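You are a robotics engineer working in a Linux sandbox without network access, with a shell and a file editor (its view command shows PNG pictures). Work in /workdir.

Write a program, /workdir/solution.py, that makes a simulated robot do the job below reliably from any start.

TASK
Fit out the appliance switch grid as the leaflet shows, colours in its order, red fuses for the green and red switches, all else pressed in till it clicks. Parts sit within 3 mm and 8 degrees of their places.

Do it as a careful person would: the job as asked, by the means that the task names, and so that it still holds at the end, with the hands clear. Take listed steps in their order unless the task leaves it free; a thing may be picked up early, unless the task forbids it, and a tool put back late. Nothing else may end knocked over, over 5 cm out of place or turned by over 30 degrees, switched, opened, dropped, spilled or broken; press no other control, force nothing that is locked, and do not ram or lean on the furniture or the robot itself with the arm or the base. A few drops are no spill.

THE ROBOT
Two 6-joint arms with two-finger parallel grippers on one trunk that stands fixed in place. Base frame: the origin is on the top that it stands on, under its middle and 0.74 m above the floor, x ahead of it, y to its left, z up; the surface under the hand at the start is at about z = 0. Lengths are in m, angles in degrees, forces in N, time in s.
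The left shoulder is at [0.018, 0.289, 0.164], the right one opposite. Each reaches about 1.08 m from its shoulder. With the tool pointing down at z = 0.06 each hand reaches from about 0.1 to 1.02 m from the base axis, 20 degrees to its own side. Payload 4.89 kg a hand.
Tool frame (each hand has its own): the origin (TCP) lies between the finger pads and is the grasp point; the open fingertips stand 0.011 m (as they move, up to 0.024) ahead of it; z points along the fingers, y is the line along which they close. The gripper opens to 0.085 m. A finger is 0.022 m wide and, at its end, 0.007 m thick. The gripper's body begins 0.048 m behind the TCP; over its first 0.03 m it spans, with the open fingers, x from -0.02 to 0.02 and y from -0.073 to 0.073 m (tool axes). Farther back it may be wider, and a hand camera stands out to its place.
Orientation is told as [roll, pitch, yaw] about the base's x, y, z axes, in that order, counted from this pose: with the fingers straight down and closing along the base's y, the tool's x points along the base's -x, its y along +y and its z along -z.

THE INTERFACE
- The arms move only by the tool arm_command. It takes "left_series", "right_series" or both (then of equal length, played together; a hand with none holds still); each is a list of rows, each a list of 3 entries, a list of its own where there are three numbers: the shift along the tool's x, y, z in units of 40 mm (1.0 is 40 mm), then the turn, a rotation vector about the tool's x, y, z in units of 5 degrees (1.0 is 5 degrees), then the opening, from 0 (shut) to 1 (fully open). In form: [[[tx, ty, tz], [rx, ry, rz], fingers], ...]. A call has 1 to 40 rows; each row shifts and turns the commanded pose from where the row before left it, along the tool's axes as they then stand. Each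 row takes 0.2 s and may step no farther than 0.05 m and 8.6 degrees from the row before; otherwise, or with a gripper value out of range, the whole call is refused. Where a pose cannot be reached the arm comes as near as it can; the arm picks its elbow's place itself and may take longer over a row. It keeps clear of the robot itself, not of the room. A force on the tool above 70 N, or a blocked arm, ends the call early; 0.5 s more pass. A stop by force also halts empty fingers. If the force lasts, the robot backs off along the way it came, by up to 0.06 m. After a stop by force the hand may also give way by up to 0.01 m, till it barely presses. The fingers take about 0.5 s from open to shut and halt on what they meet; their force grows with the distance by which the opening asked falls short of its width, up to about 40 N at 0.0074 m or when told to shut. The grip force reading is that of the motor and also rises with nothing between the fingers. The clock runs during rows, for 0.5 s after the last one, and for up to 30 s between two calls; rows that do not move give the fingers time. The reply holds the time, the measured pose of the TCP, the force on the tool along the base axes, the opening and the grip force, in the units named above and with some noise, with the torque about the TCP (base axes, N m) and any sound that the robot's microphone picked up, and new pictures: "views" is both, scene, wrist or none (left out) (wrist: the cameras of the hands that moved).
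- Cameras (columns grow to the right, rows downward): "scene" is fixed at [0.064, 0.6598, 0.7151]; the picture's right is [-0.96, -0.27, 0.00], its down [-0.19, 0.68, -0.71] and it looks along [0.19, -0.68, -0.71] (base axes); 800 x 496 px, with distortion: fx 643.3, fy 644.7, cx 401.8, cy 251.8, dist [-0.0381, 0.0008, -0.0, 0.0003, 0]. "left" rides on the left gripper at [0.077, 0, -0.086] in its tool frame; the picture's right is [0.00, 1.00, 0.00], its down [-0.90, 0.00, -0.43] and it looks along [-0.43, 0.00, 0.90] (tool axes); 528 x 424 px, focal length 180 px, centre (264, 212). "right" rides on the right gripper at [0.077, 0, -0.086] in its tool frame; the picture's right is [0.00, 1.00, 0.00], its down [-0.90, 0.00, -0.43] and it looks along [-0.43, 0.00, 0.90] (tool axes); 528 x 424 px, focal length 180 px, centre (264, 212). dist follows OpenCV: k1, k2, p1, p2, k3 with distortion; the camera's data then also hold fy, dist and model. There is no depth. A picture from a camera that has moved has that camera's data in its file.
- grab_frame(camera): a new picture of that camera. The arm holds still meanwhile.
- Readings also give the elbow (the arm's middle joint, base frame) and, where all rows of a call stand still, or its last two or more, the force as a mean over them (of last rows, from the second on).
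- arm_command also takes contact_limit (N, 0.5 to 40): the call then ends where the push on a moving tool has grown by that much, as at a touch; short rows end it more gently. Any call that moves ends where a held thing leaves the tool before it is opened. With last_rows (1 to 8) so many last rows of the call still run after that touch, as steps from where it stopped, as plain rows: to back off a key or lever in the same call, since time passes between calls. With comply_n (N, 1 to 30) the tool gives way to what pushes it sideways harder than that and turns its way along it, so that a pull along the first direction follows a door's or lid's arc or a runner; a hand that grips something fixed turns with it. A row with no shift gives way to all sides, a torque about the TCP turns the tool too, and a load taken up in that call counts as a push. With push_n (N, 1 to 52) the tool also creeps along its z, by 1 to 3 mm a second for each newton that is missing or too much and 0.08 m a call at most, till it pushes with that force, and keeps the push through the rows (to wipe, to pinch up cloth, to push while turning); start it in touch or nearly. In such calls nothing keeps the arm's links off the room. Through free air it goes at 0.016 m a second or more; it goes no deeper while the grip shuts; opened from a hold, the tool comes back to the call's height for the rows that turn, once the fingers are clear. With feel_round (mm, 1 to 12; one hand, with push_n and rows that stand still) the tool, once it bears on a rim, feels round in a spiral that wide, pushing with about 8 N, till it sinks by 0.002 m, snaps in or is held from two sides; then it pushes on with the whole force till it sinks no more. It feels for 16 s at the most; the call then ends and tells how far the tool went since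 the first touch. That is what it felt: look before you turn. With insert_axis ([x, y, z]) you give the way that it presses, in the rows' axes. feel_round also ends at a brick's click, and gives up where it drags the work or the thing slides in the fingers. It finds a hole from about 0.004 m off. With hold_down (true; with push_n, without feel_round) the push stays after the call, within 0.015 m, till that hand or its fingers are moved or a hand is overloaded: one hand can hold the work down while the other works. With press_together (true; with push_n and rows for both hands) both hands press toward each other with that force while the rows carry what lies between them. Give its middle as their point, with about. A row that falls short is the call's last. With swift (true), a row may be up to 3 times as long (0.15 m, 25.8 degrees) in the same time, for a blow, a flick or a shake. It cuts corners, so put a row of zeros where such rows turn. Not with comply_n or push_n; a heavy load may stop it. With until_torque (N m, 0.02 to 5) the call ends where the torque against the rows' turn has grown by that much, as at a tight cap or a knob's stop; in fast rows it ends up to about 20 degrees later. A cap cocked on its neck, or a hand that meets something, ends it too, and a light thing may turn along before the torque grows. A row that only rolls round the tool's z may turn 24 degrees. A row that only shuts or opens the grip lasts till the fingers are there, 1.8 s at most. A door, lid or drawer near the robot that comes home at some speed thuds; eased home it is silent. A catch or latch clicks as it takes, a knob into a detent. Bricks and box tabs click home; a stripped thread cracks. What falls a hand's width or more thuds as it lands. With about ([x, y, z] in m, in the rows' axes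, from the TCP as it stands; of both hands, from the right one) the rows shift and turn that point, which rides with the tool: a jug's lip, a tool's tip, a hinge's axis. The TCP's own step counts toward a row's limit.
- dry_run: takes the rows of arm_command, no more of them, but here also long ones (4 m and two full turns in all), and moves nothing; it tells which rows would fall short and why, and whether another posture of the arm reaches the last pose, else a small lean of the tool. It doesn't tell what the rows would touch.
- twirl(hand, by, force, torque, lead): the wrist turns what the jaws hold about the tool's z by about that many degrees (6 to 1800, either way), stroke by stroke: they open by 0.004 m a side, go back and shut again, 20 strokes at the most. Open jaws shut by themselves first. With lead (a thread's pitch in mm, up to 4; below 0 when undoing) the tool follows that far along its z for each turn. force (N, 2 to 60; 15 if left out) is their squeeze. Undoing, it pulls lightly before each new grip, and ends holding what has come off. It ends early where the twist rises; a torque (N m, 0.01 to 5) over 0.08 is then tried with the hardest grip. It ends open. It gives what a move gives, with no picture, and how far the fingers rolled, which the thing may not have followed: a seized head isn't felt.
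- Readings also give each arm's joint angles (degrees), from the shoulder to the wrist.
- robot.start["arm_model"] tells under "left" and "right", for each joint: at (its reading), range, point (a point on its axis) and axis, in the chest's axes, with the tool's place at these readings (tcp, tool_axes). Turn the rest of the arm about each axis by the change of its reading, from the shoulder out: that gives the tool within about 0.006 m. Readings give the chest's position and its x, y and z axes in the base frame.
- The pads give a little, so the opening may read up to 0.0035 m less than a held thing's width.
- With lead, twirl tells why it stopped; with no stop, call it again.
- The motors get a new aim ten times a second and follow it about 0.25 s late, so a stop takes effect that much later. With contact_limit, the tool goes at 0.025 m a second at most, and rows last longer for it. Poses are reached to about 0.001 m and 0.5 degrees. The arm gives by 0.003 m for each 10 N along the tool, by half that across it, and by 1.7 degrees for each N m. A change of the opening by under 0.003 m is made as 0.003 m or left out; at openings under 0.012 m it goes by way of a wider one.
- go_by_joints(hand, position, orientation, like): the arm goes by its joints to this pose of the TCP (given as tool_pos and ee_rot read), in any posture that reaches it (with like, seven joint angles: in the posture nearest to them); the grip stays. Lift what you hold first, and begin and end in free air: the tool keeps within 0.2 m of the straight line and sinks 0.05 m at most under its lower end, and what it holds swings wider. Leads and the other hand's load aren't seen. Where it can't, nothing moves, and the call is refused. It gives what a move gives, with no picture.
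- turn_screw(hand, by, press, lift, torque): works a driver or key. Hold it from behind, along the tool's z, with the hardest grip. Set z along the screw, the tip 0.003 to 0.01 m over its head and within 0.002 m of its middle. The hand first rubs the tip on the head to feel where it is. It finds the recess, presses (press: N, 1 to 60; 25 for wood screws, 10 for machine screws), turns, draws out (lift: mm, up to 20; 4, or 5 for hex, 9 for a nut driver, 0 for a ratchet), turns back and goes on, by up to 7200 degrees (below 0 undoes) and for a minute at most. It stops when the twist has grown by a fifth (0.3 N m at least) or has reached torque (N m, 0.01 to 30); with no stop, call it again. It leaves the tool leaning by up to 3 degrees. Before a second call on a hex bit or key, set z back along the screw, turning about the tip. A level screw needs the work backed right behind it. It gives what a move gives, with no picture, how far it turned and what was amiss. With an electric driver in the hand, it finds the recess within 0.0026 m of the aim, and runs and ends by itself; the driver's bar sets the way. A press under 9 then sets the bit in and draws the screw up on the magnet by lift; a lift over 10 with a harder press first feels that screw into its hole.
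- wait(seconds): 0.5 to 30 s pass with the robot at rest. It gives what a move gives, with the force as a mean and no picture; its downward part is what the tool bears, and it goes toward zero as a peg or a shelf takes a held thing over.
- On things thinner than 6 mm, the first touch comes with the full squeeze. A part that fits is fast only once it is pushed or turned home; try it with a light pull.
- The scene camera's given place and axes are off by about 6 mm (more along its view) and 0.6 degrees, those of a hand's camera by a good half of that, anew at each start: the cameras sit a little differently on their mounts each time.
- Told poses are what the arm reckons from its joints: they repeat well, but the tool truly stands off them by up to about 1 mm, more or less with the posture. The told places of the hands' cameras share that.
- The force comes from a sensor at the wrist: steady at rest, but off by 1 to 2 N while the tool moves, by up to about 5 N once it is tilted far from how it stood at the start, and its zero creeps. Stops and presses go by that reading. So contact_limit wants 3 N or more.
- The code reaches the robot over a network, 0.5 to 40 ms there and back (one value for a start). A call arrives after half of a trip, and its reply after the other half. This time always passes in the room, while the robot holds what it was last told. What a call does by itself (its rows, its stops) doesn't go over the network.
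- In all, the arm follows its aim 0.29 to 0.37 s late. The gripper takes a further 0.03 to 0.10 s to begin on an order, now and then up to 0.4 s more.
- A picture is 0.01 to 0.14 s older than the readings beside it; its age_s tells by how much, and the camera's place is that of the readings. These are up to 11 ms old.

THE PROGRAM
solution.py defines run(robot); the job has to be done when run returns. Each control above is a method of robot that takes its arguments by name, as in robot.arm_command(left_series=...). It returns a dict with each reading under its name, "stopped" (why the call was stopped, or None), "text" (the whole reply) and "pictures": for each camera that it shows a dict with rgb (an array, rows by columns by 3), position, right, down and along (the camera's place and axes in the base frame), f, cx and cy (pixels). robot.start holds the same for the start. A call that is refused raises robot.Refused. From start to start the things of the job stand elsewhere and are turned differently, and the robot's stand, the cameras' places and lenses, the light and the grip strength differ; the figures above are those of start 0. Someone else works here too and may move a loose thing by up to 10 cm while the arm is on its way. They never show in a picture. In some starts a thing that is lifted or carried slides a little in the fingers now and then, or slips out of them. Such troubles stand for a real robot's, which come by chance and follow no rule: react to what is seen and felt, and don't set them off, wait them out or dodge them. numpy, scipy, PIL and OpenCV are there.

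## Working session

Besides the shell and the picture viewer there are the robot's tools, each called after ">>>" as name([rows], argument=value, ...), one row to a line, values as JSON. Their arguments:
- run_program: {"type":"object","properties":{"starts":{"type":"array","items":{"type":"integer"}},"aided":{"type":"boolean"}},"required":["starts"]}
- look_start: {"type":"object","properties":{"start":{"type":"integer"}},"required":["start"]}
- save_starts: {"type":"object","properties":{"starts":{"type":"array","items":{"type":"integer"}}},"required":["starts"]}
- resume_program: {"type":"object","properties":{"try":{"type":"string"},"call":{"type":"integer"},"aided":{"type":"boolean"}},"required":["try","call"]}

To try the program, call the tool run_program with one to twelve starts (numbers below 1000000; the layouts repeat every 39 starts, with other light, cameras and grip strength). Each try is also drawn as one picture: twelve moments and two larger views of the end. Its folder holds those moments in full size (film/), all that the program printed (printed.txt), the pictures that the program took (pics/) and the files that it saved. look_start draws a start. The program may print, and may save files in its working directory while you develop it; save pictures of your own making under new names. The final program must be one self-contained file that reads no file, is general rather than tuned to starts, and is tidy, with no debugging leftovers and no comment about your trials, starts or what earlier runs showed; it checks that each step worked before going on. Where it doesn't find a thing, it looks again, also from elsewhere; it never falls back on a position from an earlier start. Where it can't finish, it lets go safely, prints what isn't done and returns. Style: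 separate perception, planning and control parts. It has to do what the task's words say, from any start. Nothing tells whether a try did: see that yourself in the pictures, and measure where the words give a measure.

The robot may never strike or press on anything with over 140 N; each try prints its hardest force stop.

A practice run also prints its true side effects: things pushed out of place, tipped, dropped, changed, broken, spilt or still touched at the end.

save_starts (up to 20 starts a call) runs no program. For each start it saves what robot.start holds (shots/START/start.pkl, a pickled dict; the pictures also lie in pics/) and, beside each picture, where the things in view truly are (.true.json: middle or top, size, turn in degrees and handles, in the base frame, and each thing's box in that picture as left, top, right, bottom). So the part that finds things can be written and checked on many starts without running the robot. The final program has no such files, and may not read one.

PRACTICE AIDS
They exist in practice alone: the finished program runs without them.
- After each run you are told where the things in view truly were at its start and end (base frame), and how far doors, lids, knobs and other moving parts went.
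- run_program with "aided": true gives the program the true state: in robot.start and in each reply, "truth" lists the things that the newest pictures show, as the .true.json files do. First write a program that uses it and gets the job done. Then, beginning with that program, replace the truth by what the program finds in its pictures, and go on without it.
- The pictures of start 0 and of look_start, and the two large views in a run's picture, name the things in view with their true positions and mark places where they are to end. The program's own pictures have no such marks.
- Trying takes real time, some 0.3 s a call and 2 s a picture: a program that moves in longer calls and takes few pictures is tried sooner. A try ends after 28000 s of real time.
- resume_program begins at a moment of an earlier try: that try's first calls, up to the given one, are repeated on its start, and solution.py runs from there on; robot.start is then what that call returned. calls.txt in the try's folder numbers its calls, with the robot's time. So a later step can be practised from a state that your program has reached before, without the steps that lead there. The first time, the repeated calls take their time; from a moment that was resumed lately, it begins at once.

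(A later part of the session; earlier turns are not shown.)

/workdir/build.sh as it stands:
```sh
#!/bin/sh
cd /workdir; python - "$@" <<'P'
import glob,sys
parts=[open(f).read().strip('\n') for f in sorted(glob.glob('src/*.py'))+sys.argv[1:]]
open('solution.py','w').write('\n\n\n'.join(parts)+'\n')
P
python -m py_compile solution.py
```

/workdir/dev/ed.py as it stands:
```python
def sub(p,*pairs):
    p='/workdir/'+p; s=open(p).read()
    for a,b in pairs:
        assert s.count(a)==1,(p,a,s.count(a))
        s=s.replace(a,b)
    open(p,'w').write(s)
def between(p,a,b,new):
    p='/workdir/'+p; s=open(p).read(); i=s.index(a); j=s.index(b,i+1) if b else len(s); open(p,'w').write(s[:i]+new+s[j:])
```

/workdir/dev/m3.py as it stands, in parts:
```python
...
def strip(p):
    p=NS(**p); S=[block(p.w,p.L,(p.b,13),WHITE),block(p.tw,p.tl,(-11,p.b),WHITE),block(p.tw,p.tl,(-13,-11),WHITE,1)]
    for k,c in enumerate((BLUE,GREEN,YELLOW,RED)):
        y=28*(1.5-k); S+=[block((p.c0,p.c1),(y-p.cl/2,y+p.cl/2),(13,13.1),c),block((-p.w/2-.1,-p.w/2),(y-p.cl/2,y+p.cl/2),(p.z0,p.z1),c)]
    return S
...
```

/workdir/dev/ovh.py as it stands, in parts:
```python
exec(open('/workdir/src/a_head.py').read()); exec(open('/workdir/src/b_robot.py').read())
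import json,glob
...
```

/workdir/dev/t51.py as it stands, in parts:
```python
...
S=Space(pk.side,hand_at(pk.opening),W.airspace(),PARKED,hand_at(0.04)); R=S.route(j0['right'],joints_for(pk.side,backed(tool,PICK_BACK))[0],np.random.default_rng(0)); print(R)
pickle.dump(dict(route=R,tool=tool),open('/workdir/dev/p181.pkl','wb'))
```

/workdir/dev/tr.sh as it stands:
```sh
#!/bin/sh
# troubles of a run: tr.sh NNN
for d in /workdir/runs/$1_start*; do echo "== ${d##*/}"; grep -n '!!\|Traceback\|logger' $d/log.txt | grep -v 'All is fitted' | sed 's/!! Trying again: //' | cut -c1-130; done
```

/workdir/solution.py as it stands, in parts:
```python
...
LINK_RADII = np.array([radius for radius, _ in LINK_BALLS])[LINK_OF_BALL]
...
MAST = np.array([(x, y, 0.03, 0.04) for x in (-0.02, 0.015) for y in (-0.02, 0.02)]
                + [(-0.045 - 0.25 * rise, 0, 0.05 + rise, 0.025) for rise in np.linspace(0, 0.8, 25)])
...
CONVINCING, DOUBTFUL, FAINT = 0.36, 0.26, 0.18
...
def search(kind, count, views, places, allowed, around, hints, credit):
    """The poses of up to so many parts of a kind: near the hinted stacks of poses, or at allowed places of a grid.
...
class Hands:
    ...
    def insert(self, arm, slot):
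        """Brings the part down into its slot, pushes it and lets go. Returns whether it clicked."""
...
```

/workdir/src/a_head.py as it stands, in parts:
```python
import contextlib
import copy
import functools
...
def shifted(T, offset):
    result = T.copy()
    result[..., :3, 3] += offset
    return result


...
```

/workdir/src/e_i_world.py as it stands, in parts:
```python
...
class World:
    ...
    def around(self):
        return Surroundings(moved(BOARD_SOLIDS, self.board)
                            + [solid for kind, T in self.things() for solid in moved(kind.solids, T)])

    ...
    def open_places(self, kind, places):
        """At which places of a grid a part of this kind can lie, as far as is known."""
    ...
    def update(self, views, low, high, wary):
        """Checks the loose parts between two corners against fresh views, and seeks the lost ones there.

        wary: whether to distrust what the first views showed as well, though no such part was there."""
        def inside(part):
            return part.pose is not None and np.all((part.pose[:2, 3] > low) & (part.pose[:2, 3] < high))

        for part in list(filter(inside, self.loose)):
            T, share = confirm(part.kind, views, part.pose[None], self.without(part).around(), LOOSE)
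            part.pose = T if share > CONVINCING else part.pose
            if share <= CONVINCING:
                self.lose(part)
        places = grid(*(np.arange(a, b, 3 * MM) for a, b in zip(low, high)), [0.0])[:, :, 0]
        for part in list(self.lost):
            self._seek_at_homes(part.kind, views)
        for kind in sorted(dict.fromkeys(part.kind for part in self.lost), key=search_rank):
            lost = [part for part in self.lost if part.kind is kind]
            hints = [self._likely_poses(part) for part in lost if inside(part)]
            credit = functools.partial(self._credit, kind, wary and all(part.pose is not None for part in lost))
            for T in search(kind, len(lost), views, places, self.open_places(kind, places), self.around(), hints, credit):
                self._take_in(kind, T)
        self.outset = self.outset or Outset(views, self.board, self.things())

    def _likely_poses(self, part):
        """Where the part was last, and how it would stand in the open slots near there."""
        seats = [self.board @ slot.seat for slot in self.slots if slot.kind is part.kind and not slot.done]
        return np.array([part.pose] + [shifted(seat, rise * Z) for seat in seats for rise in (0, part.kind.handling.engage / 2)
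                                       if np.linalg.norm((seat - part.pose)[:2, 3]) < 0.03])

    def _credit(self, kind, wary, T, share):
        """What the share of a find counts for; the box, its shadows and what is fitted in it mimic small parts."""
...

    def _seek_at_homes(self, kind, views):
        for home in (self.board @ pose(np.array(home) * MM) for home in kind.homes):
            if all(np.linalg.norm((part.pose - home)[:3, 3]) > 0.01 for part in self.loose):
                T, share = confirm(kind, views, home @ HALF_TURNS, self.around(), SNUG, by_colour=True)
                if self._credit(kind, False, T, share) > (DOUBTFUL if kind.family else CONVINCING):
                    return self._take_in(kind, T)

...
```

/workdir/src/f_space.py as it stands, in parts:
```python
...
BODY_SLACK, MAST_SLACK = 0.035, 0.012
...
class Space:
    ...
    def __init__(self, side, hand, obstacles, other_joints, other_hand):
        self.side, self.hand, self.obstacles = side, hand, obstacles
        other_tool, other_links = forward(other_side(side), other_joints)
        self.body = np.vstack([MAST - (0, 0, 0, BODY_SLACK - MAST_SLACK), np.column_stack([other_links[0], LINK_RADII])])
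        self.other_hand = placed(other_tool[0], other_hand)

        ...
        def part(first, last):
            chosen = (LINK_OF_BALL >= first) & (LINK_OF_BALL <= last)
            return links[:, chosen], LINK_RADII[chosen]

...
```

```bash
cd /workdir && cat /tmp/a.txt | tail -2; cat src/c_solids.py src/c_z_kit.py src/d_view.py
```

```text
022_start184 
022_start190 
# ----------------------------------------------------------------------------
# Shapes: things are put together from convex solids, measured in millimetres
# ----------------------------------------------------------------------------

GROUND, DARK, HOLE, WHITE, METAL, WOOD, BRASS, SLEEVE, BROWN, BLUE, GREEN, YELLOW, RED = range(13)
COLOUR_NAMES = {BLUE: "blue", GREEN: "green", YELLOW: "yellow", RED: "red", BROWN: "brown"}


@dataclass
class Solid:
    """What lies between two polygons. A round solid has no edges between its sides."""
    rims: np.ndarray
    material: int
    round: bool = False

    def moved(self, T):
        return Solid(apply(T, self.rims), self.material, self.round)

    def planes(self):
        """Outward normal and offset of each side, of the bottom and of the top."""
        lower, upper = self.rims
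        sides = unit(np.cross(np.roll(lower, -1, axis=0) - lower, upper - lower))
        up = unit(np.cross(lower[1] - lower[0], lower[2] - lower[1]))
        normals = np.vstack([sides, -up, up])
        return np.column_stack([normals, -dot(normals, np.vstack([lower, lower[0], upper[0]]))])

    def edges(self):
        """The ends of each edge, the two faces that meet there, and whether they meet smoothly."""
        count = len(self.rims[0])
        for side in range(count):
            yield self.rims[:, side], (side, (side - 1) % count), self.round
            for level in (0, 1):
                yield self.rims[level, [side, (side + 1) % count]], (side, count + level), False


def loft(lower, upper, heights, material, round=False):
    rims = [np.column_stack([outline, np.full(len(outline), z)]) for outline, z in zip((lower, upper), heights)]
    return Solid(np.array(rims) * MM, material, round)


def block(xs, ys, zs, material, chamfer=0.0):
    """A block from ranges; a single number is a width about zero. The chamfer narrows its foot."""
    (x0, x1), (y0, y1) = (sorted(span) if np.ndim(span) else (-span / 2, span / 2) for span in (xs, ys))
    upper = np.array([(x0, y0), (x1, y0), (x1, y1), (x0, y1)], float)
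    return loft(upper - chamfer * np.sign(upper - upper.mean(axis=0)), upper, zs, material)


def cylinder(diameter, zs, material, sides=16):
    angles = np.linspace(0, 2 * math.pi, sides, endpoint=False)
    outline = np.column_stack([np.cos(angles), np.sin(angles)]) * diameter / (1 + math.cos(math.pi / sides))
    return loft(outline, outline, zs, material, round=True)


def moved(solids, T):
    return [solid.moved(T) for solid in solids]


def bounds(solids):
    """The pose and the half sizes of the upright block that holds the solids."""
    corners = np.vstack([solid.rims.reshape(-1, 3) for solid in solids])
    return pose((corners.min(axis=0) + corners.max(axis=0)) / 2), np.ptp(corners, axis=0) / 2


class Shape:
    """Solids made ready for casting rays, with points spread along their edges."""

    def __init__(self, solids, spacing=2.5 * MM):
        self.solids = solids
        planes = [solid.planes() for solid in solids]
        counts = [len(own) for own in planes]
        self.planes, self.first_plane = np.float32(np.vstack(planes)), np.cumsum([0] + counts[:-1])
        for index, (solid, own) in enumerate(zip(solids, planes)):
            own[:-2 * solid.round] = index + 2
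        materials = np.repeat([solid.material for solid in solids], counts)
        surfaces = np.column_stack([np.round(np.vstack(planes), 5) + 0.0, materials])
        self.surfaces = np.append(np.unique(surfaces, axis=0, return_inverse=True)[1], -1)
        self.materials = np.append(materials, GROUND)
        samples = []
        for solid, first in zip(solids, self.first_plane):
            for (start, end), faces, smooth in solid.edges():
                count = math.ceil(np.linalg.norm(end - start) / spacing)
                step = (end - start) / count
                samples += [(start + (k + 0.5) * step, step, first + faces, smooth) for k in range(count)]
        self.points, self.steps, self.faces, self.smooth = map(np.array, zip(*samples))

    def cast(self, origins, rays):
        """How many ray lengths away the shape is met, and on which plane; -1 where it is missed."""
        origins, rays = np.float32(origins).T, np.float32(rays).T
        depth, plane = np.full(rays.shape[1], np.inf, np.float32), np.full(rays.shape[1], -1)
        for first, planes in zip(self.first_plane, np.split(self.planes, self.first_plane[1:])):
            slopes = planes[:, :3] @ rays + np.float32(1e-12)
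            crossings = (planes[:, :3] @ origins + planes[:, 3:]) / -slopes
            beyond = np.copysign(np.float32(np.inf), slopes)
            entries = np.minimum(crossings, -beyond)
            entry, leave = entries.max(axis=0), np.maximum(crossings, -beyond).min(axis=0)
            hit = np.flatnonzero((entry > 0) & (entry <= leave) & (entry < depth))
            depth[hit], plane[hit] = entry[hit], first + entries[:, hit].argmax(axis=0)
        return depth, plane
# ----------------------------------------------------------------------------
# The kit. Each part is modelled about its middle, turned as it sits in the box
# ----------------------------------------------------------------------------

SIGNS = (-1, 1)
COLUMNS = (42, 14, -14, -42)
SWITCH_ROW, FUSE_ROW = -48, 48
RACK_HOLES = (-125, -167, -209, -251)
BOARD_TOP, DECK, RIM = 12, 48, 51


def lowered(solids, by):
    return moved(solids, pose(-by * MM * Z))


def module_solids(head):
    body = [block(32, 23.2, (0, 3), DARK, chamfer=1.5), block(32, 23.2, (3, 24), DARK)]
    return body + [block(40, 26, (24, 26.8), head), block(30, 21.6, (26.8, 38), head)]


def switch_solids(colour):
    roof = np.array([(-12, 38), (12, 38), (12, 42.4), (0, 44), (-12, 42.4)])
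    rocker = loft(roof, roof, (-8.7, 8.7), colour).moved(pose(rotation=turn(X, 90)))
    return lowered(module_solids(WHITE) + [rocker], 22)


def holder_solids():
    screws = [cylinder(5.5, (-16.2, 16.2), BRASS, 6).moved(pose((0, side * 5 * MM, 11 * MM), turn(Y, 90)))
              for side in SIGNS]
    return lowered(module_solids(DARK) + screws + [cylinder(7.8, (38, 38.1), HOLE, 10)], 19)


def plate_solids():
    borders = [73] + [column + side * 11.5 for column in COLUMNS for side in (1, -1)] + [-73]
    return ([block(58.2, span, (-5, 5), WHITE) for span in zip(borders[::2], borders[1::2])]
            + [block((side * 15.5, side * 29.1), 146, (-5, 5), WHITE) for side in SIGNS])


def fuse_solids():
    return [cylinder(6.3, (-6, 6), SLEEVE, 10)] + [cylinder(6.3, span, METAL, 10) for span in ((-12.4, -6), (6, 12.4))]


def cap_solids():
    return [cylinder(15.8, (-8.7, 8.7), DARK), cylinder(8, (-8.8, -8.7), HOLE, 10)]


def strip_solids(colours):
    solids = [block(14, 112, (-5, 13), WHITE), block(7, 90, (-13, -5), WHITE)]
    for column, colour in zip(COLUMNS, colours):
        span = (column - 12, column + 12)
        solids += [block((-6.1, -0.5), span, (13, 13.1), colour), block((-7.1, -7), span, (5.2, 12.1), colour)]
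    return solids


def box_solids():
    """The box, about the point on the table under its middle."""
    solids = [block(156, 146, (BOARD_TOP, DECK), METAL), block(42.7, 146, (DECK, RIM), METAL),
              block(10, 92, (RIM, RIM + 0.1), HOLE), block((-16, -9), (47, 63), (RIM, RIM + 0.1), RED)]
    for side in SIGNS:
        solids += [block(156, (side * 69.5, side * 73), (DECK, RIM), METAL),
                   block((side * 74.5, side * 78), 146, (DECK, RIM), METAL)]
    return solids + [block((row - 16.7, row + 16.7), (column - 12.2, column + 12.2), (DECK, DECK + 0.1), HOLE)
                     for row in (SWITCH_ROW, FUSE_ROW) for column in COLUMNS]


def board_solids():
    """The board that holds the box: the fuse rack, corner stops, the strip's cradle and the plates' battens."""
    solids = [block((-90, 170), 560, (0, BOARD_TOP), WOOD), block((-65, -35), (-266, -110), (BOARD_TOP, 22), WOOD)]
    for a, b in itertools.product(SIGNS, SIGNS):
        solids += [block((a * 79, a * 87), (b * 44, b * 81.5), (BOARD_TOP, 26), WOOD),
                   block((a * 49, a * 79), (b * 73.5, b * 81.5), (BOARD_TOP, 26), WOOD),
                   block((130 + a * 5, 130 + a * 13), (b * 23, b * 37), (BOARD_TOP, 21), WOOD),
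                   block((98, 142), (a * 200 + b * 59, a * 200 + b * 67), (BOARD_TOP, 19), WOOD)]
    return solids + [block((-53.5, -46.5), (y - 3.5, y + 3.5), (22, 22.1), HOLE) for y in RACK_HOLES]


CARD = pose(MM * Z, turn(Y, -62))
CARD_SIZE = (300, 420)


def leaflet_solids():
    """The leaflet's card, about the middle of its foot, leaning away along x."""
    return moved([block((0, CARD_SIZE[0]), CARD_SIZE[1], (-1, 0), WHITE)], CARD)


def finger_solids(gap):
    """The last part of both fingers, in the tool's frame."""
    inner, tip = gap / MM / 2, fingertip(gap) / MM
    return [block(22, (side * inner, side * (inner + thick)), (tip - 50, tip - back), DARK)
            for side in SIGNS for thick, back in ((7, 0), (12, 18))]
# ----------------------------------------------------------------------------
# Perception: pictures
# ----------------------------------------------------------------------------

# Per material, the usual range of: log of the grey level, log of red over green, log of blue over green.
TONES = np.array([ranges for _, ranges in sorted({
    GROUND: ((0, 6), (-9, 9), (-9, 9)),
    DARK: ((0, 4.3), (-0.07, 0.1), (-0.1, 0.1)),
    HOLE: ((0, 4.0), (-0.15, 0.15), (-0.15, 0.15)),
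    WHITE: ((4.95, 6), (-0.04, 0.04), (-0.06, 0.04)),
    METAL: ((4.4, 6), (-0.06, 0.2), (-0.3, 0.08)),
    WOOD: ((0, 6), (0.03, 0.25), (-0.45, -0.08)),
    BRASS: ((0, 6), (0, 0.4), (-1.5, 0)),
    SLEEVE: ((0, 5), (0.25, 2), (-0.9, 0)),
    BROWN: ((0, 4.6), (0.3, 0.72), (-0.9, -0.35)),
    BLUE: ((0, 6), (-1.4, -0.25), (0.2, 0.7)),
    GREEN: ((0, 6), (-0.9, -0.2), (-0.7, -0.12)),
    YELLOW: ((4.2, 6), (0.1, 0.3), (-3, -0.6)),
    RED: ((0, 6), (0.85, 2), (-0.85, 0))}.items())], np.float32)
TONE_SLACK = np.float32([0.45, 0.1, 0.12])


@dataclass
class Lens:
    """What has been learnt about one hand camera."""
    mount: np.ndarray = field(default_factory=lambda: np.eye(4))
    gains: np.ndarray = field(default_factory=lambda: np.ones(3))


def sample(image, pixels):
    """Bilinear values of an image at pixel positions of any shape; zero outside."""
    flat = np.float32(pixels.reshape(-1, 2))
    padded = np.concatenate([flat, np.zeros((1024 - len(flat) % 1024, 2), np.float32)]).reshape(-1, 1024, 2)
    values = cv2.remap(image, padded, None, cv2.INTER_LINEAR, borderMode=cv2.BORDER_CONSTANT)
    return values.reshape(-1, *image.shape[2:])[:len(flat)].reshape(pixels.shape[:-1] + image.shape[2:])


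def blurred(image, sigma):
    return cv2.GaussianBlur(image, (0, 0), sigma)


def likeness(colours, materials):
    """From 0 to 1, how well white-balanced colours go with these materials."""
    red, green, blue = np.moveaxis(np.log(colours + 8), -1, 0)
    tones = np.stack([(red + green + blue) / 3, red - green, blue - green], axis=-1)
    excess = (tones - np.clip(tones, TONES[materials, :, 0], TONES[materials, :, 1])) / TONE_SLACK
    return 1 / (1 + dot(excess, excess))


class View:
    def __init__(self, picture, side, lens, hand, robot):
        """hand: balls of the camera's own hand, in the tool's frame; robot: all other balls."""
        axes = np.column_stack([picture[key] for key in ("right", "down", "along")])
        self.told = pose(picture["position"], Rotation.from_matrix(axes).as_matrix())
        self.tool = self.told @ inverse(CAMERA_MOUNT)
        self.rgb, self.side, self.lens = picture["rgb"], side, lens
        self.focal, self.centre = picture["f"], np.float32([picture["cx"], picture["cy"]]) - 0.5
        self.clear = self._unhidden(np.vstack([placed(self.tool, hand), robot]))

    def _unhidden(self, balls):
        """1 where these balls do not hide the scene."""
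        height, width = self.rgb.shape[:2]
        flat = (np.mgrid[0.5:width:2, 0.5:height:2].T - self.centre) / self.focal
        rays = np.float32(unit(np.dstack([flat, np.ones(flat.shape[:2])])))
        centres, radii = self.local(balls[:, :3]), balls[:, 3]
        ahead = (centres[:, 2] > -radii / 2) & (np.linalg.norm(centres, axis=1) > radii)
        cones = centres[ahead] / np.sqrt(dot(centres, centres)[ahead] - radii[ahead] ** 2)[:, None]
        shown = np.uint8([(row @ np.float32(cones.T)).max(axis=-1, initial=0) < 1 for row in rays])
        mask = cv2.resize(shown, (width, height), interpolation=cv2.INTER_NEAREST)
        return cv2.erode(mask, np.ones((7, 7)), borderType=cv2.BORDER_CONSTANT, borderValue=0)

    @property
    def pose(self):
        return self.told @ self.lens.mount

    @property
    def eye(self):
        return self.pose[:3, 3]

    def local(self, points):
        camera = self.pose
        return (points - camera[:3, 3]) @ camera[:3, :3]

    def pixels(self, local):
        return local[..., :2] / np.maximum(local[..., 2:], 1e-4) * self.focal + self.centre

    def project(self, points):
        return self.pixels(self.local(points))

    def sees(self, points):
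        return sample(self.clear, self.project(points)) > 0

    def colours(self, points):
        return sample(colour_layer(self), self.project(points))

    def bared(self):
        """The same view with nothing masked, for looking at what fingers hold."""
        twin = copy.copy(self)
        twin.clear = self._unhidden(np.zeros((0, 4)))
        return twin


@functools.lru_cache(maxsize=20)
def colour_layer(view):
    return blurred(np.float32(view.rgb * view.lens.gains), 0.6)


@functools.lru_cache(maxsize=30)
def edge_layer(view, blur):
    """Edges of any contrast at about unit strength, as the cosine and sine of twice their direction."""
    if blur:
        return blurred(edge_layer(view, 0), blur) * math.hypot(1, 1.3 * blur)
    colour = colour_layer(view)
    level = blurred(colour.mean(axis=2), 1.5)[..., None] + 25
    across, down = (cv2.Scharr(colour, -1, *order, scale=1 / 32) / level for order in ((1, 0), (0, 1)))
    energy = (across ** 2 + down ** 2).mean(axis=2)
    floor = 0.012 ** 2 + 4 * np.median(energy)
    directions = np.dstack([(down ** 2 - across ** 2).mean(axis=2), -2 * (across * down).mean(axis=2)])
    return np.float32(directions * (view.clear / (cv2.dilate(energy, np.ones((3, 3))) + floor))[..., None])
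```

```bash
cd /workdir && cat src/e_fit.py src/e_g_scene.py; awk 'length>120{print FILENAME": "FNR": "length}' src/*.py
```

```text
# ----------------------------------------------------------------------------
# Perception: fitting shapes to the edges in several views
# ----------------------------------------------------------------------------

CHANCE = 0.2
PROFILE = np.arange(-7.0, 8.0)
LEVEL = np.array([10 * MM, 10 * MM, 0.3 * MM, 0.2, 0.2, 20.0])


class Outline:
    """The edge points of a shape that one view would show, for each of a stack of poses."""

    def __init__(self, shape, view, poses, cover=None):
        """cover: a shape, in the base frame, that may stand in the way."""
        self.view = view
        eyes = apply(inverse(poses), view.eye[None])[:, 0]
        facing = (eyes @ shape.planes[:, :3].T + shape.planes[:, 3] > 0)[:, shape.faces]
        which, index = np.nonzero(np.where(shape.smooth, facing[..., 0] != facing[..., 1], facing.any(axis=-1)))
        points, steps, origins = shape.points[index], shape.steps[index], eyes[which]
        rays = points - origins
        ranges = np.linalg.norm(rays, axis=1)
        aside = np.cross(rays, steps)
        lengths = np.linalg.norm(aside, axis=1) / ranges ** 2 * view.focal
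        aside = unit(aside) * (0.6 * ranges / view.focal)[:, None]
        sides = np.column_stack([shape.cast(origins, rays + sign * aside)[1] for sign in (-1, 1)])
        keep = shape.surfaces[sides[:, 0]] != shape.surfaces[sides[:, 1]]
        keep[keep] = (1 - shape.cast(origins[keep], rays[keep])[0]) * ranges[keep] < 0.4 * MM
        self.which, self.points, self.steps, self.aside = which[keep], points[keep], steps[keep], aside[keep]
        self.materials = shape.materials[sides[keep]]
        self.weights = lengths[keep] * np.where(self.materials[:, 0] == self.materials[:, 1], 0.5, 1.0)
        self.sums = csr_matrix((np.ones(keep.sum(), np.float32), (self.which, np.arange(keep.sum()))),
                               shape=(len(poses), keep.sum()))
        if cover is not None:
            rays = self.placed(poses)[0] - view.eye
            self.weights *= (1 - cover.cast(view.eye[None], rays)[0]) * ranges[keep] < 1.5 * MM

    def placed(self, poses):
        """Points, steps along the edges and steps across them, in the base frame."""
        own = poses[self.which]
        turned = np.stack([self.points, self.steps, self.aside], axis=1) @ own[:, :3, :3].transpose(0, 2, 1)
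        return turned[:, 0] + own[:, :3, 3], turned[:, 1], turned[:, 2]

    def totals(self, values):
        """Sums of per-point values for each pose."""
        return (self.sums @ values.reshape(len(values), math.prod(values.shape[1:]))).reshape(-1, *values.shape[1:])


def edge_response(view, points, steps, blur):
    """How strongly the view shows edges at these points, running along these steps (camera's frame)."""
    pixels = view.pixels(points)
    dx, dy = (steps[..., axis] * points[..., 2] - steps[..., 2] * points[..., axis] for axis in (0, 1))
    edges = sample(edge_layer(view, blur), pixels)
    return (edges[..., 0] * (dx * dx - dy * dy) + edges[..., 1] * 2 * dx * dy) / (dx * dx + dy * dy + 1e-20)


def sweep(shape, views, rotations, places, blur):
    """The length of edge, in pixels and beyond chance, that is found for each rotation at each of its places."""
    places = np.broadcast_to(places, (len(rotations), *places.shape[-2:]))
    poses, scores = pose(places.mean(axis=1), rotations), np.zeros(places.shape[:2])
    for view in views:
        outline = Outline(shape, view, poses)
        points, steps, _ = outline.placed(poses)
        points, steps = np.float32(view.local(points)), np.float32(steps @ view.pose[:3, :3])
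        offsets = np.float32((places - poses[:, None, :3, 3]) @ view.pose[:3, :3])
        batch = 1 + 60000 // (len(points) + 1)
        for some in (slice(first, first + batch) for first in range(0, places.shape[1], batch)):
            response = edge_response(view, points[:, None] + offsets[outline.which, some], steps[:, None], blur)
            scores[:, some] += outline.totals((np.clip(response, 0, 1) - CHANCE) * outline.weights[:, None])
    return scores


def edge_offsets(outline, poses, reach):
    """How each edge point would have to move to lie on the picture's nearest good edge.

    Returns the points, the way across the edge in pixels per metre, the offsets in pixels and their weights."""
    view = outline.view
    points, _, aside = outline.placed(poses)
    pixels = view.project(points)
    way = view.project(points + aside) - pixels
    spots = pixels[:, None] + PROFILE[:, None] * unit(way)[:, None]
    colours = sample(colour_layer(view), spots)
    slopes = np.linalg.norm(colours[:, 2:] - colours[:, :-2], axis=-1)
    before, here, after = slopes[:, :-2], slopes[:, 1:-1], slopes[:, 2:]
    contrast = (here / (colours[:, 2:-2].sum(axis=-1) + 75)) ** 2
    offsets = PROFILE[2:-2] + 0.5 * (before - after) / np.minimum(before - 2 * here + after, -1e-6)
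    clear = sample(view.clear, spots[:, 2:-2])
    merit = (here >= before) * (here > after) * clear * contrast / (contrast + 0.04 ** 2)
    merit = merit * np.exp(-0.5 * (offsets / reach) ** 2)
    rows, best = np.arange(len(points)), merit.argmax(axis=1)
    scale = np.linalg.norm(way, axis=1) / dot(aside, aside)
    return points, aside * scale[:, None], offsets[rows, best].clip(-6, 6), merit[rows, best] * outline.weights


def nudged(poses, steps):
    """Poses shifted and turned about their origins by rows of six numbers (metres and radians)."""
    result = shifted(poses, steps[..., :3])
    result[..., :3, :3] = Rotation.from_rotvec(steps[..., 3:]).as_matrix() @ poses[..., :3, :3]
    return result


def pose_errors(poses, expected):
    spins = Rotation.from_matrix(poses[..., :3, :3] @ np.swapaxes(expected[..., :3, :3], -1, -2)).as_rotvec()
    return np.concatenate([poses[..., :3, 3] - expected[..., :3, 3], spins], axis=-1)


def firmness(freedom, axes=np.eye(3)):
    """Turns how far a pose may be off, along and about these axes, into weights that hold it."""
    frame = np.kron(np.eye(2), axes)
    return frame @ np.diag(np.append(freedom[:3], np.radians(freedom[3:])) ** -2.0) @ frame.T


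def refine(shape, views, poses, hold, reaches=(3, 2, 1.4, 1, 0.8), cover=None, expected=None):
    """Draws a stack of poses onto the edges in the views, against weights that hold them where expected."""
    expected = poses if expected is None else expected
    for stage, reach in enumerate(reaches):
        if stage % 2 == 0:
            outlines = [Outline(shape, view, poses, cover) for view in views]
        for _ in range(2):
            normal, right = hold + np.zeros((len(poses), 6, 6)), -pose_errors(poses, expected) @ hold
            for outline in outlines:
                points, way, offsets, weights = edge_offsets(outline, poses, reach)
                rows = np.hstack([way, np.cross(points - poses[outline.which, :3, 3], way)])
                weighted = rows * (weights / 10)[:, None]
                normal += outline.totals(weighted[:, :, None] * rows[:, None])
                right += outline.totals(weighted * offsets[:, None])
            poses = nudged(poses, np.linalg.solve(normal, right[..., None])[..., 0])
    return poses


def support(shape, views, poses, cover=None, blur=0, toned=True):
    """For each pose: the length of edge that the views bear out, and the length that they should."""
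    found, due = np.zeros((2, len(poses)))
    for view in views:
        outline = Outline(shape, view, poses, cover)
        points, steps, aside = outline.placed(poses)
        weights = outline.weights * view.sees(points)
        response = edge_response(view, view.local(points), steps @ view.pose[:3, :3], blur)
        beside = points[:, None] + np.array([[-2.2], [2.2]]) * aside[:, None]
        colours = view.colours(beside)
        contrast = np.linalg.norm(colours[:, 0] - colours[:, 1], axis=1) / (colours.mean(axis=(1, 2)) + 20)
        needed = np.where(outline.materials[:, 0] == outline.materials[:, 1], 0.04, 0.2)
        tone = np.sqrt(likeness(colours, outline.materials).prod(axis=1)) * np.minimum(contrast / needed, 1)
        if cover is not None:
            behind = cover.surfaces[cover.cast(view.eye[None], beside.reshape(-1, 3) - view.eye)[1]]
            weights *= np.where(behind[::2] == behind[1::2], 1, 0.2)
        found += outline.totals(weights * tone ** toned * np.clip(1.4 * response, 0, 1))
        due += outline.totals(weights)
    return found, due


def calibrate(shape, views, start):
    """Fits a level shape together with how the cameras truly sit on the hands. Returns its pose."""
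    lenses = {view.side: view.lens for view in views}
    slots = {side: 6 + 6 * index + np.arange(6) for index, side in enumerate(lenses)}
    holds = [firmness(LEVEL)] + [firmness(np.array([3 * MM, 3 * MM, 7 * MM, 0.5, 0.5, 0.5]))] * len(lenses)
    wobble = firmness(np.array([0.4 * MM] * 3 + [0.1] * 3))
    T = start
    outlines = [Outline(shape, view, T[None]) for view in views]
    shifts = grid(*[np.arange(-15, 16, 1.5)] * 2, np.arange(-9, 10, 3)).reshape(-1, 3) * MM
    for reach in [None] * 3 + list(np.geomspace(2.5, 0.8, 20)):
        errors = [pose_errors(T, start)] + [pose_errors(lens.mount, np.eye(4)) for lens in lenses.values()]
        normal = block_diag(*holds)
        right = -normal @ np.concatenate(errors)
        for view, outline in zip(views, outlines):
            points, way, offsets, weights = edge_offsets(outline, T[None], reach or 5)
            if reach is None:
                offsets = way @ shifts[sweep(shape, [view], [T[:3, :3]], T[:3, 3] + shifts, 1.0).argmax()]
            rows = np.zeros((len(points), len(right)))
            rows[:, :6] = np.hstack([way, np.cross(points - T[:3, 3], way)])
            own = -np.hstack([way @ view.told[:3, :3], np.cross(points - view.eye, way) @ view.told[:3, :3]])
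            rows[:, slots[view.side]] = own
            # Each picture's own small error of place limits how much it can tell.
            weighted = rows * (weights / 10)[:, None]
            shared = np.linalg.solve(wobble + own.T @ weighted[:, slots[view.side]], own.T @ weighted)
            weighted -= weighted[:, slots[view.side]] @ shared
            normal += weighted.T @ rows
            right += weighted.T @ offsets
        step = np.linalg.solve(normal, right)
        T = nudged(T, step[:6])
        for side, lens in lenses.items():
            lens.mount = nudged(lens.mount, step[slots[side]])
    return T
# ----------------------------------------------------------------------------
# Perception: the board, the leaflet and whatever else lies on the table
# ----------------------------------------------------------------------------

VOXEL = 0.01
VOLUME = ((0.0, 0.8), (-0.9, 0.9), (0.0, 0.28))
HIGHEST_HEAP = 0.175
DRAWN_SWITCHES = (-116, -129, -141, -154)


def find_level(solids, views, xs, ys, yaws, spacing):
    """The best pose for a large thing that stands on the table, and the share of its edges that was found."""
    shape = Shape(solids, spacing)
    rotations, places = np.array([turn(Z, yaw) for yaw in yaws]), grid(xs, ys, [0.0]).reshape(-1, 3)
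    scores = sweep(shape, views, rotations, places, 2.0).reshape(len(yaws), len(xs), len(ys))
    peaks = np.flatnonzero(scores == ndimage.maximum_filter(scores, 3))
    turns, spots = np.divmod(peaks[np.argsort(-scores.flat[peaks])[:6]], len(places))
    poses = refine(shape, views, pose(places[spots], rotations[turns]), firmness(LEVEL), reaches=(3, 2))
    found, due = support(shape, views, poses, blur=1.0, toned=False)
    return levelled(poses[found.argmax()]), (found / (due + 1))[found.argmax()]


def find_board(views):
    solids = box_solids() + board_solids()[:2]
    return find_level(solids, views, np.arange(0.15, 0.45, 0.006), np.arange(-0.25, 0.25, 0.006),
                      range(-12, 13, 3), 25 * MM)


def find_leaflet(views, board):
    return find_level(leaflet_solids(), views, board[0, 3] + np.arange(0.17, 0.45, 0.006),
                      np.arange(-0.4, 0.4, 0.008), range(-20, 21, 2), 25 * MM)


def balance_white(views, leaflet):
    """Sets each camera's gains so that the leaflet's paper comes out neutral."""
    paper = apply(leaflet @ CARD, grid(np.arange(20, 280, 8), np.arange(-190, 190, 8), [0]).reshape(-1, 3) * MM)
    for lens in {view.side: view.lens for view in views}.values():
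        colours = np.vstack([sample(view.rgb, view.project(paper[view.sees(paper)]))
                             for view in views if view.lens is lens]).astype(float)
        colours = colours[(colours.min(axis=1) > 60) & (colours.max(axis=1) < 250)]
        if len(colours):
            lens.gains = np.median(colours.mean(axis=1, keepdims=True) / colours, axis=0)
    colour_layer.cache_clear()
    edge_layer.cache_clear()


def cloth_layer(view):
    """1 on large patches of a colour that neither the table nor the board has."""
    red, green, blue = np.log(blurred(colour_layer(view), 1.0) + 10).transpose(2, 0, 1)
    strange = np.uint8((blue - red > 0.22) | (green - red > 0.15) | (red - green > 0.5))
    return cv2.morphologyEx(strange, cv2.MORPH_CLOSE, np.ones((9, 9)))


def find_cloth(views):
    """For a grid of voxels, the distance to the garments and the like that lie about."""
    axes = [np.arange(low, high, VOXEL) for low, high in VOLUME]
    voxels, layers = grid(*axes), [cloth_layer(view) for view in views]

    def votes(points):
        seen = np.array([view.sees(points) for view in views])
        cloth = np.array([sample(layer, view.project(points)) > 0 for view, layer in zip(views, layers)])
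        return (seen & cloth).sum(axis=0), (seen & ~cloth).sum(axis=0)

    ayes, noes = votes(voxels[:, :, 2])
    covered = ndimage.binary_opening(ayes > 2 * noes, np.ones((5, 5)))
    covered = ndimage.binary_propagation(covered, mask=ndimage.binary_dilation(covered, iterations=2) & (ayes > noes))
    ayes, noes = votes(voxels[covered])
    filled = np.zeros(voxels.shape[:3], bool)
    filled[covered] = np.logical_and.accumulate((axes[2] < 0.045) | ((ayes > 0) & (noes == 0)), axis=1)
    filled[..., axes[2] > HIGHEST_HEAP] = False
    filled[0, 0, 0] = True
    return (ndimage.distance_transform_edt(~filled) - 0.5) * VOXEL


def read_order(views, leaflet):
    """The switches' colours from left to right in the leaflet's view from above; None if they are not clear."""
    matches = []
    for across in DRAWN_SWITCHES:
        points = apply(leaflet @ CARD, (grid([-2, 0, 2], [-2, 0, 2], [0]).reshape(-1, 3) + (25, across, 0)) * MM)
        showing = [view for view in views if view.sees(points).all() and view.eye[0] < points[0, 0]]
        if not showing:
            return None
        nearest = sorted(showing, key=lambda view: np.linalg.norm(view.eye - points[0]))[:4]
        matches.append(dict(zip(SWITCH_COLOURS, likeness(fullest_colour(nearest, points), list(SWITCH_COLOURS)))))
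    order = [max(match, key=match.get) for match in matches]
    return order if len(set(order)) == len(order) and all(max(match.values()) > 0.25 for match in matches) else None
src/e_i_world.py: 175: 122
src/e_i_world.py: 182: 127
src/f_space.py: 60: 121
```

```bash
cd /workdir && cat > /tmp/e.py <<'P'
import sys; sys.path.insert(0,'/workdir/dev')
from ed import *
sub('src/e_i_world.py',('''            for T in search(kind, len(lost), views, places, self.open_places(kind, places), self.around(), hints, credit):
''','''            allowed = self.open_places(kind, places)
            for T in search(kind, len(lost), views, places, allowed, self.around(), hints, credit):
'''),
('''        return np.array([part.pose] + [shifted(seat, rise * Z) for seat in seats for rise in (0, part.kind.handling.engage / 2)
                                       if np.linalg.norm((seat - part.pose)[:2, 3]) < 0.03])
''','''        seats = [seat for seat in seats if np.linalg.norm((seat - part.pose)[:2, 3]) < 0.03]
        rises = (0, part.kind.handling.engage / 2)
        return np.array([part.pose] + [shifted(seat, rise * Z) for seat in seats for rise in rises])
'''),
('''    def _seek_at_homes(self, kind, views):
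''','''    def _seek_at_homes(self, kind, views):
        """Looks for a part where the board has a holder for it. Its colour vouches for a fuse, the more so at first."""
        needed = CONVINCING if not kind.family else DOUBTFUL if self.outset else FAINT / 2
'''),
("if self._credit(kind, False, T, share) > (DOUBTFUL if kind.family else CONVINCING):","if self._credit(kind, False, T, share) > needed:"))
sub('src/f_space.py',('''        self.body = np.vstack([MAST - (0, 0, 0, BODY_SLACK - MAST_SLACK), np.column_stack([other_links[0], LINK_RADII])])
''','''        mast = MAST - (0, 0, 0, BODY_SLACK - MAST_SLACK)
        self.body = np.vstack([mast, np.column_stack([other_links[0], LINK_RADII])])
'''))
sub('src/a_head.py',('import contextlib\n','''"""Fits out the appliance switch grid as its leaflet shows.

The hand cameras find the box, the leaflet and the parts by fitting models of them to the edges in several views.
Then the leaflet's steps are done in their order: switches, fuse holders, cover plates, fuses, caps, name strip.
Each part is picked up, passed to the other hand if it lies the wrong way, felt into its slot and pressed home.
A part that slips, is moved or does not click is looked for anew.

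The file has these parts: geometry and models, perception, planning, control, and the job.
"""
import contextlib
'''))
P
python /tmp/e.py; awk 'length>120{print FILENAME": "FNR": "length}' src/*.py; ./build.sh dev/log.py; python -m pyflakes solution.py 2>/dev/null | head
```

```text
(no output)
```

>>> run_program(starts=[181,156,158,163,165,166])

```text
start 181: the program ran to its end; ended at 1313 s after 680 calls; force stops 0; side effects: none; picture: runs/030_start181/film.png
truly, at the start (base frame, m): blue fridge switch middle [0.287, 0.176, 0.025], turned 33.0 degrees; fuse holder middle [0.112, 0.117, 0.012], turned -102.0 degrees; fuse cap middle [0.421, 0.105, 0.009], turned -60.0 degrees; green hood switch middle [0.265, 0.235, 0.025], turned -98.0 degrees; fuse holder middle [0.111, 0.248, 0.012], turned -85.0 degrees; fuse cap middle [0.435, -0.008, 0.009], turned -88.0 degrees; fuse holder middle [0.176, 0.256, 0.024], turned -61.0 degrees; fuse cap middle [0.108, -0.17, 0.008], turned 26.0 degrees; red hob switch middle [0.357, 0.152, 0.025], turned 109.0 degrees; fuse holder middle [0.28, 0.364, 0.02], turned 98.0 degrees; fuse cap middle [0.222, -0.158, 0.021], turned -34.0 degrees; cover plate middle [0.36, 0.26, 0.024], turned -90.0 degrees; cover plate middle [0.36, -0.14, 0.024], turned -90.0 degrees; name strip middle [0.37, 0.06, 0.025], turned -90.0 degrees; blue work t-shirt middle [0.328, 0.529, 0.054], its own corners (two of the hem, then the upper outer ends) [[0.417, 0.5, 0.002], [0.368, 0.518, 0.001], [0.431, 0.59, 0.016], [0.401, 0.572, 0.005]], the middle of its top edge [0.298, 0.534, 0.098], 10% lying open; switch grid leaflet middle [0.579, 0.045, 0.133], turned -97.0 degrees
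truly, at the end (base frame, m): blue fridge switch middle [0.193, 0.102, 0.046], turned -90.0 degrees; fuse holder middle [0.289, 0.046, 0.043], turned 90.0 degrees; fuse cap middle [0.289, 0.018, 0.071], turned -156.0 degrees; green hood switch middle [0.193, 0.074, 0.046], turned -90.0 degrees; fuse holder middle [0.289, 0.074, 0.043], turned -89.0 degrees; fuse cap middle [0.289, 0.102, 0.071], turned -21.0 degrees; yellow washer switch middle [0.193, 0.046, 0.046], turned -90.0 degrees; fuse holder middle [0.289, 0.102, 0.043], turned -90.0 degrees; fuse cap middle [0.289, 0.046, 0.071], turned 3.0 degrees; red hob switch middle [0.193, 0.018, 0.046], turned 90.0 degrees; fuse holder middle [0.289, 0.018, 0.043], turned 90.0 degrees; fuse cap middle [0.289, 0.074, 0.071], turned -123.0 degrees; cover plate middle [0.289, 0.06, 0.056], turned -90.0 degrees; cover plate middle [0.193, 0.06, 0.056], turned -90.0 degrees; name strip middle [0.241, 0.06, 0.056], turned -90.0 degrees
All is fitted.

start 156: the program ran to its end; ended at 1141 s after 592 calls; force stops 0; side effects: none; picture: runs/030_start156/film.png
truly, at the start (base frame, m): brown fuse middle [0.24, -0.207, 0.025], turned -90.0 degrees; red fuse middle [0.24, -0.165, 0.025], turned -90.0 degrees; brown fuse middle [0.24, -0.249, 0.025], turned -90.0 degrees; red fuse middle [0.24, -0.291, 0.025], turned -90.0 degrees; blue fridge switch middle [0.247, 0.144, 0.025], turned -113.0 degrees; fuse holder middle [0.319, 0.125, 0.024], turned 38.0 degrees; fuse cap middle [0.487, -0.064, 0.009], turned 98.0 degrees; green hood switch middle [0.162, -0.102, 0.013], turned 58.0 degrees; fuse holder middle [0.171, -0.023, 0.012], turned 171.0 degrees; fuse cap middle [0.346, -0.2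, 0.021], turned 76.0 degrees; yellow washer switch middle [0.245, 0.223, 0.034], turned -90.0 degrees; fuse holder middle [0.185, 0.157, 0.019], turned -180.0 degrees; fuse cap middle [0.308, -0.243, 0.021], turned -108.0 degrees; red hob switch middle [0.166, 0.064, 0.013], turned 124.0 degrees; fuse holder middle [0.184, 0.22, 0.019], turned -171.0 degrees; fuse cap middle [0.273, -0.232, 0.021], turned 159.0 degrees
truly, at the end (base frame, m): blue fridge switch middle [0.242, 0.002, 0.046], turned -90.0 degrees; fuse holder middle [0.339, -0.026, 0.043], turned 90.0 degrees; fuse cap middle [0.339, -0.082, 0.071], turned 105.0 degrees; green hood switch middle [0.243, -0.026, 0.046], turned 90.0 degrees; fuse holder middle [0.339, -0.054, 0.043], turned -90.0 degrees; fuse cap middle [0.338, 0.002, 0.071], turned 144.0 degrees; yellow washer switch middle [0.243, -0.054, 0.046], turned -90.0 degrees; fuse holder middle [0.339, -0.082, 0.043], turned -89.0 degrees; fuse cap middle [0.339, -0.026, 0.071], turned -20.0 degrees; red hob switch middle [0.243, -0.082, 0.046], turned -90.0 degrees; fuse holder middle [0.338, 0.002, 0.043], turned -89.0 degrees; fuse cap middle [0.339, -0.054, 0.071], turned 69.0 degrees; cover plate middle [0.243, -0.04, 0.056], turned -90.0 degrees; cover plate middle [0.339, -0.04, 0.056], turned -90.0 degrees; name strip middle [0.291, -0.04, 0.056], turned -90.0 degrees
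All is fitted.

start 158: the program ran to its end; ended at 1124 s after 604 calls; force stops 0; side effects: none; picture: runs/030_start158/film.png
truly, at the start (base frame, m): brown fuse middle [0.24, -0.057, 0.025], turned -90.0 degrees; red fuse middle [0.24, -0.015, 0.025], turned -90.0 degrees; brown fuse middle [0.24, -0.099, 0.025], turned -90.0 degrees; red fuse middle [0.24, -0.141, 0.025], turned -90.0 degrees; blue fridge switch middle [0.165, 0.181, 0.013], turned -20.0 degrees; fuse holder middle [0.318, 0.219, 0.024], turned -32.0 degrees; fuse cap middle [0.219, 0.231, 0.021], turned 115.0 degrees; green hood switch middle [0.488, 0.229, 0.013], turned 136.0 degrees; fuse holder middle [0.428, 0.025, 0.024], turned -2.0 degrees; fuse cap middle [0.273, -0.014, 0.021], turned -132.0 degrees; yellow washer switch middle [0.273, 0.349, 0.025], turned -4.0 degrees; fuse holder middle [0.176, 0.274, 0.012], turned -48.0 degrees; fuse cap middle [0.269, -0.107, 0.021], turned 110.0 degrees; red hob switch middle [0.264, 0.233, 0.025], turned 177.0 degrees; fuse holder middle [0.339, 0.417, 0.018], turned 86.0 degrees; fuse cap middle [0.306, -0.115, 0.021], turned 37.0 degrees
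truly, at the end (base frame, m): blue fridge switch middle [0.242, 0.152, 0.046], turned -91.0 degrees; fuse holder middle [0.338, 0.067, 0.043], turned -90.0 degrees; fuse cap middle [0.338, 0.067, 0.071], turned 142.0 degrees; green hood switch middle [0.242, 0.124, 0.046], turned 90.0 degrees; fuse holder middle [0.338, 0.151, 0.043], turned 89.0 degrees; fuse cap middle [0.338, 0.095, 0.071], turned -44.0 degrees; yellow washer switch middle [0.242, 0.096, 0.046], turned 90.0 degrees; fuse holder middle [0.338, 0.095, 0.043], turned -90.0 degrees; fuse cap middle [0.338, 0.151, 0.071], turned 21.0 degrees; red hob switch middle [0.242, 0.068, 0.046], turned -90.0 degrees; fuse holder middle [0.338, 0.123, 0.043], turned 89.0 degrees; fuse cap middle [0.338, 0.123, 0.071], turned 115.0 degrees; cover plate middle [0.338, 0.109, 0.056], turned 90.0 degrees; cover plate middle [0.242, 0.11, 0.056], turned -90.0 degrees; name strip middle [0.29, 0.11, 0.056], turned -90.0 degrees
All is fitted.

start 163: the program ran to its end; ended at 1258 s after 658 calls; force stops 0; side effects: none; picture: runs/030_start163/film.png
truly, at the start (base frame, m): brown fuse middle [0.24, -0.207, 0.025], turned -90.0 degrees; red fuse middle [0.24, -0.165, 0.025], turned -90.0 degrees; brown fuse middle [0.24, -0.249, 0.025], turned -90.0 degrees; red fuse middle [0.24, -0.291, 0.025], turned -90.0 degrees; blue fridge switch middle [0.308, 0.151, 0.025], turned -76.0 degrees; fuse holder middle [0.162, -0.026, 0.012], turned -124.0 degrees; fuse cap middle [0.204, -0.186, 0.021], turned -168.0 degrees; green hood switch middle [0.471, 0.042, 0.02], turned 0.0 degrees; fuse holder middle [0.181, 0.102, 0.018], turned 180.0 degrees; fuse cap middle [0.405, -0.089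, 0.021], turned -178.0 degrees; yellow washer switch middle [0.245, 0.223, 0.034], turned -90.0 degrees; fuse holder middle [0.478, 0.154, 0.017], turned -3.0 degrees; fuse cap middle [0.315, -0.257, 0.021], turned -90.0 degrees; red hob switch middle [0.411, 0.042, 0.025], turned -2.0 degrees; fuse holder middle [0.322, 0.263, 0.019], turned 90.0 degrees; fuse cap middle [0.344, -0.271, 0.021], turned -176.0 degrees
truly, at the end (base frame, m): blue fridge switch middle [0.243, 0.002, 0.046], turned 90.0 degrees; fuse holder middle [0.339, -0.026, 0.043], turned 90.0 degrees; fuse cap middle [0.339, -0.054, 0.071], turned 108.0 degrees; green hood switch middle [0.243, -0.026, 0.046], turned 90.0 degrees; fuse holder middle [0.339, -0.054, 0.043], turned 90.0 degrees; fuse cap middle [0.339, -0.082, 0.071], turned -157.0 degrees; yellow washer switch middle [0.243, -0.054, 0.046], turned -90.0 degrees; fuse holder middle [0.339, 0.002, 0.043], turned 90.0 degrees; fuse cap middle [0.339, -0.026, 0.071], turned -5.0 degrees; red hob switch middle [0.243, -0.082, 0.046], turned 90.0 degrees; fuse holder middle [0.339, -0.082, 0.043], turned 90.0 degrees; fuse cap middle [0.339, 0.002, 0.071], turned -90.0 degrees; cover plate middle [0.243, -0.04, 0.056], turned -90.0 degrees; cover plate middle [0.339, -0.04, 0.056], turned -90.0 degrees; name strip middle [0.291, -0.04, 0.056], turned -90.0 degrees
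All is fitted.

start 165: the program ran to its end; ended at 1008 s after 534 calls; force stops 0; side effects: none; picture: runs/030_start165/film.png
truly, at the start (base frame, m): brown fuse middle [0.24, -0.057, 0.025], turned -90.0 degrees; red fuse middle [0.24, -0.015, 0.025], turned -90.0 degrees; brown fuse middle [0.24, -0.099, 0.025], turned -90.0 degrees; red fuse middle [0.24, -0.141, 0.025], turned -90.0 degrees; blue fridge switch middle [0.245, 0.327, 0.034], turned -90.0 degrees; fuse holder middle [0.415, 0.2, 0.024], turned 1.0 degrees; fuse cap middle [0.475, 0.279, 0.009], turned -49.0 degrees; green hood switch middle [0.161, 0.266, 0.013], turned 169.0 degrees; fuse holder middle [0.165, 0.11, 0.012], turned -68.0 degrees; fuse cap middle [0.171, -0.038, 0.009], turned -95.0 degrees; yellow washer switch middle [0.245, 0.373, 0.034], turned -90.0 degrees; fuse holder middle [0.325, 0.327, 0.031], turned -90.0 degrees; fuse cap middle [0.353, -0.115, 0.021], turned 93.0 degrees; red hob switch middle [0.241, 0.244, 0.025], turned 123.0 degrees; fuse holder middle [0.325, 0.373, 0.031], turned -90.0 degrees; fuse cap middle [0.346, -0.082, 0.021], turned -88.0 degrees
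truly, at the end (base frame, m): blue fridge switch middle [0.243, 0.152, 0.046], turned -90.0 degrees; fuse holder middle [0.339, 0.096, 0.043], turned 90.0 degrees; fuse cap middle [0.339, 0.068, 0.071], turned -144.0 degrees; green hood switch middle [0.243, 0.124, 0.046], turned -90.0 degrees; fuse holder middle [0.339, 0.068, 0.043], turned -90.0 degrees; fuse cap middle [0.339, 0.096, 0.071], turned -119.0 degrees; yellow washer switch middle [0.243, 0.096, 0.046], turned -90.0 degrees; fuse holder middle [0.339, 0.152, 0.043], turned 90.0 degrees; fuse cap middle [0.339, 0.124, 0.071], turned 155.0 degrees; red hob switch middle [0.243, 0.068, 0.046], turned -90.0 degrees; fuse holder middle [0.339, 0.124, 0.043], turned 90.0 degrees; fuse cap middle [0.339, 0.152, 0.071], turned -125.0 degrees; cover plate middle [0.339, 0.11, 0.056], turned 90.0 degrees; cover plate middle [0.243, 0.11, 0.056], turned -90.0 degrees; name strip middle [0.291, 0.11, 0.056], turned -90.0 degrees
All is fitted.

start 166: the program ran to its end; ended at 1088 s after 562 calls; force stops 0; side effects: none; picture: runs/030_start166/film.png
truly, at the start (base frame, m): brown fuse middle [0.24, -0.157, 0.025], turned -90.0 degrees; red fuse middle [0.24, -0.115, 0.025], turned -90.0 degrees; brown fuse middle [0.24, -0.199, 0.025], turned -90.0 degrees; red fuse middle [0.24, -0.241, 0.025], turned -90.0 degrees; blue fridge switch middle [0.253, 0.125, 0.025], turned 135.0 degrees; fuse holder middle [0.329, 0.237, 0.024], turned 63.0 degrees; fuse cap middle [0.455, 0.082, 0.021], turned -97.0 degrees; green hood switch middle [0.167, 0.182, 0.013], turned 60.0 degrees; fuse holder middle [0.173, -0.009, 0.012], turned 59.0 degrees; fuse cap middle [0.188, -0.098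, 0.009], turned -33.0 degrees; yellow washer switch middle [0.219, 0.319, 0.019], turned 80.0 degrees; fuse holder middle [0.477, 0.196, 0.019], turned -10.0 degrees; fuse cap middle [0.275, -0.201, 0.021], turned -176.0 degrees; red hob switch middle [0.317, 0.119, 0.025], turned -1.0 degrees; fuse holder middle [0.332, 0.296, 0.024], turned 147.0 degrees; fuse cap middle [0.349, -0.237, 0.021], turned -137.0 degrees
truly, at the end (base frame, m): blue fridge switch middle [0.243, 0.051, 0.046], turned -90.0 degrees; fuse holder middle [0.339, 0.051, 0.043], turned 89.0 degrees; fuse cap middle [0.339, 0.051, 0.071], turned -155.0 degrees; green hood switch middle [0.243, 0.023, 0.046], turned -90.0 degrees; fuse holder middle [0.339, -0.033, 0.043], turned 89.0 degrees; fuse cap middle [0.339, -0.033, 0.071], turned -129.0 degrees; yellow washer switch middle [0.243, -0.005, 0.046], turned -90.0 degrees; fuse holder middle [0.339, -0.005, 0.043], turned 90.0 degrees; fuse cap middle [0.339, -0.005, 0.071], turned 104.0 degrees; red hob switch middle [0.243, -0.033, 0.046], turned 90.0 degrees; fuse holder middle [0.339, 0.023, 0.043], turned 90.0 degrees; fuse cap middle [0.339, 0.023, 0.071], turned -58.0 degrees; cover plate middle [0.339, 0.009, 0.056], turned -90.0 degrees; cover plate middle [0.243, 0.009, 0.056], turned -91.0 degrees; name strip middle [0.291, 0.009, 0.056], turned -90.0 degrees
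All is fitted.
```

```bash
cd /workdir; dev/tr.sh 030; cp -r src src_bak_030
```

```text
== 030_start156
79:[207 404s 668r p71] the fuse holder is not where it was
== 030_start158
256:[464 866s 1284r p134] the fingers did not get the fuse cap
== 030_start163
145:[313 608s 977r p95] the other hand cannot take the fuse holder
157:[361 702s 1060r p110] the fingers did not get the fuse holder
== 030_start165
41:[152 299s 453r p57] the fingers did not get the yellow switch
== 030_start166
== 030_start181
360:[314 613s 948r p95] the fuse holder is out of the grip
682:[542 1050s 1507r p160] stopped in row 7 (left hand): the held thing left the tool; the commanded pose is now the measured one
714:[580 1121s 1570r p173] the fingers did not get the fuse cap
```

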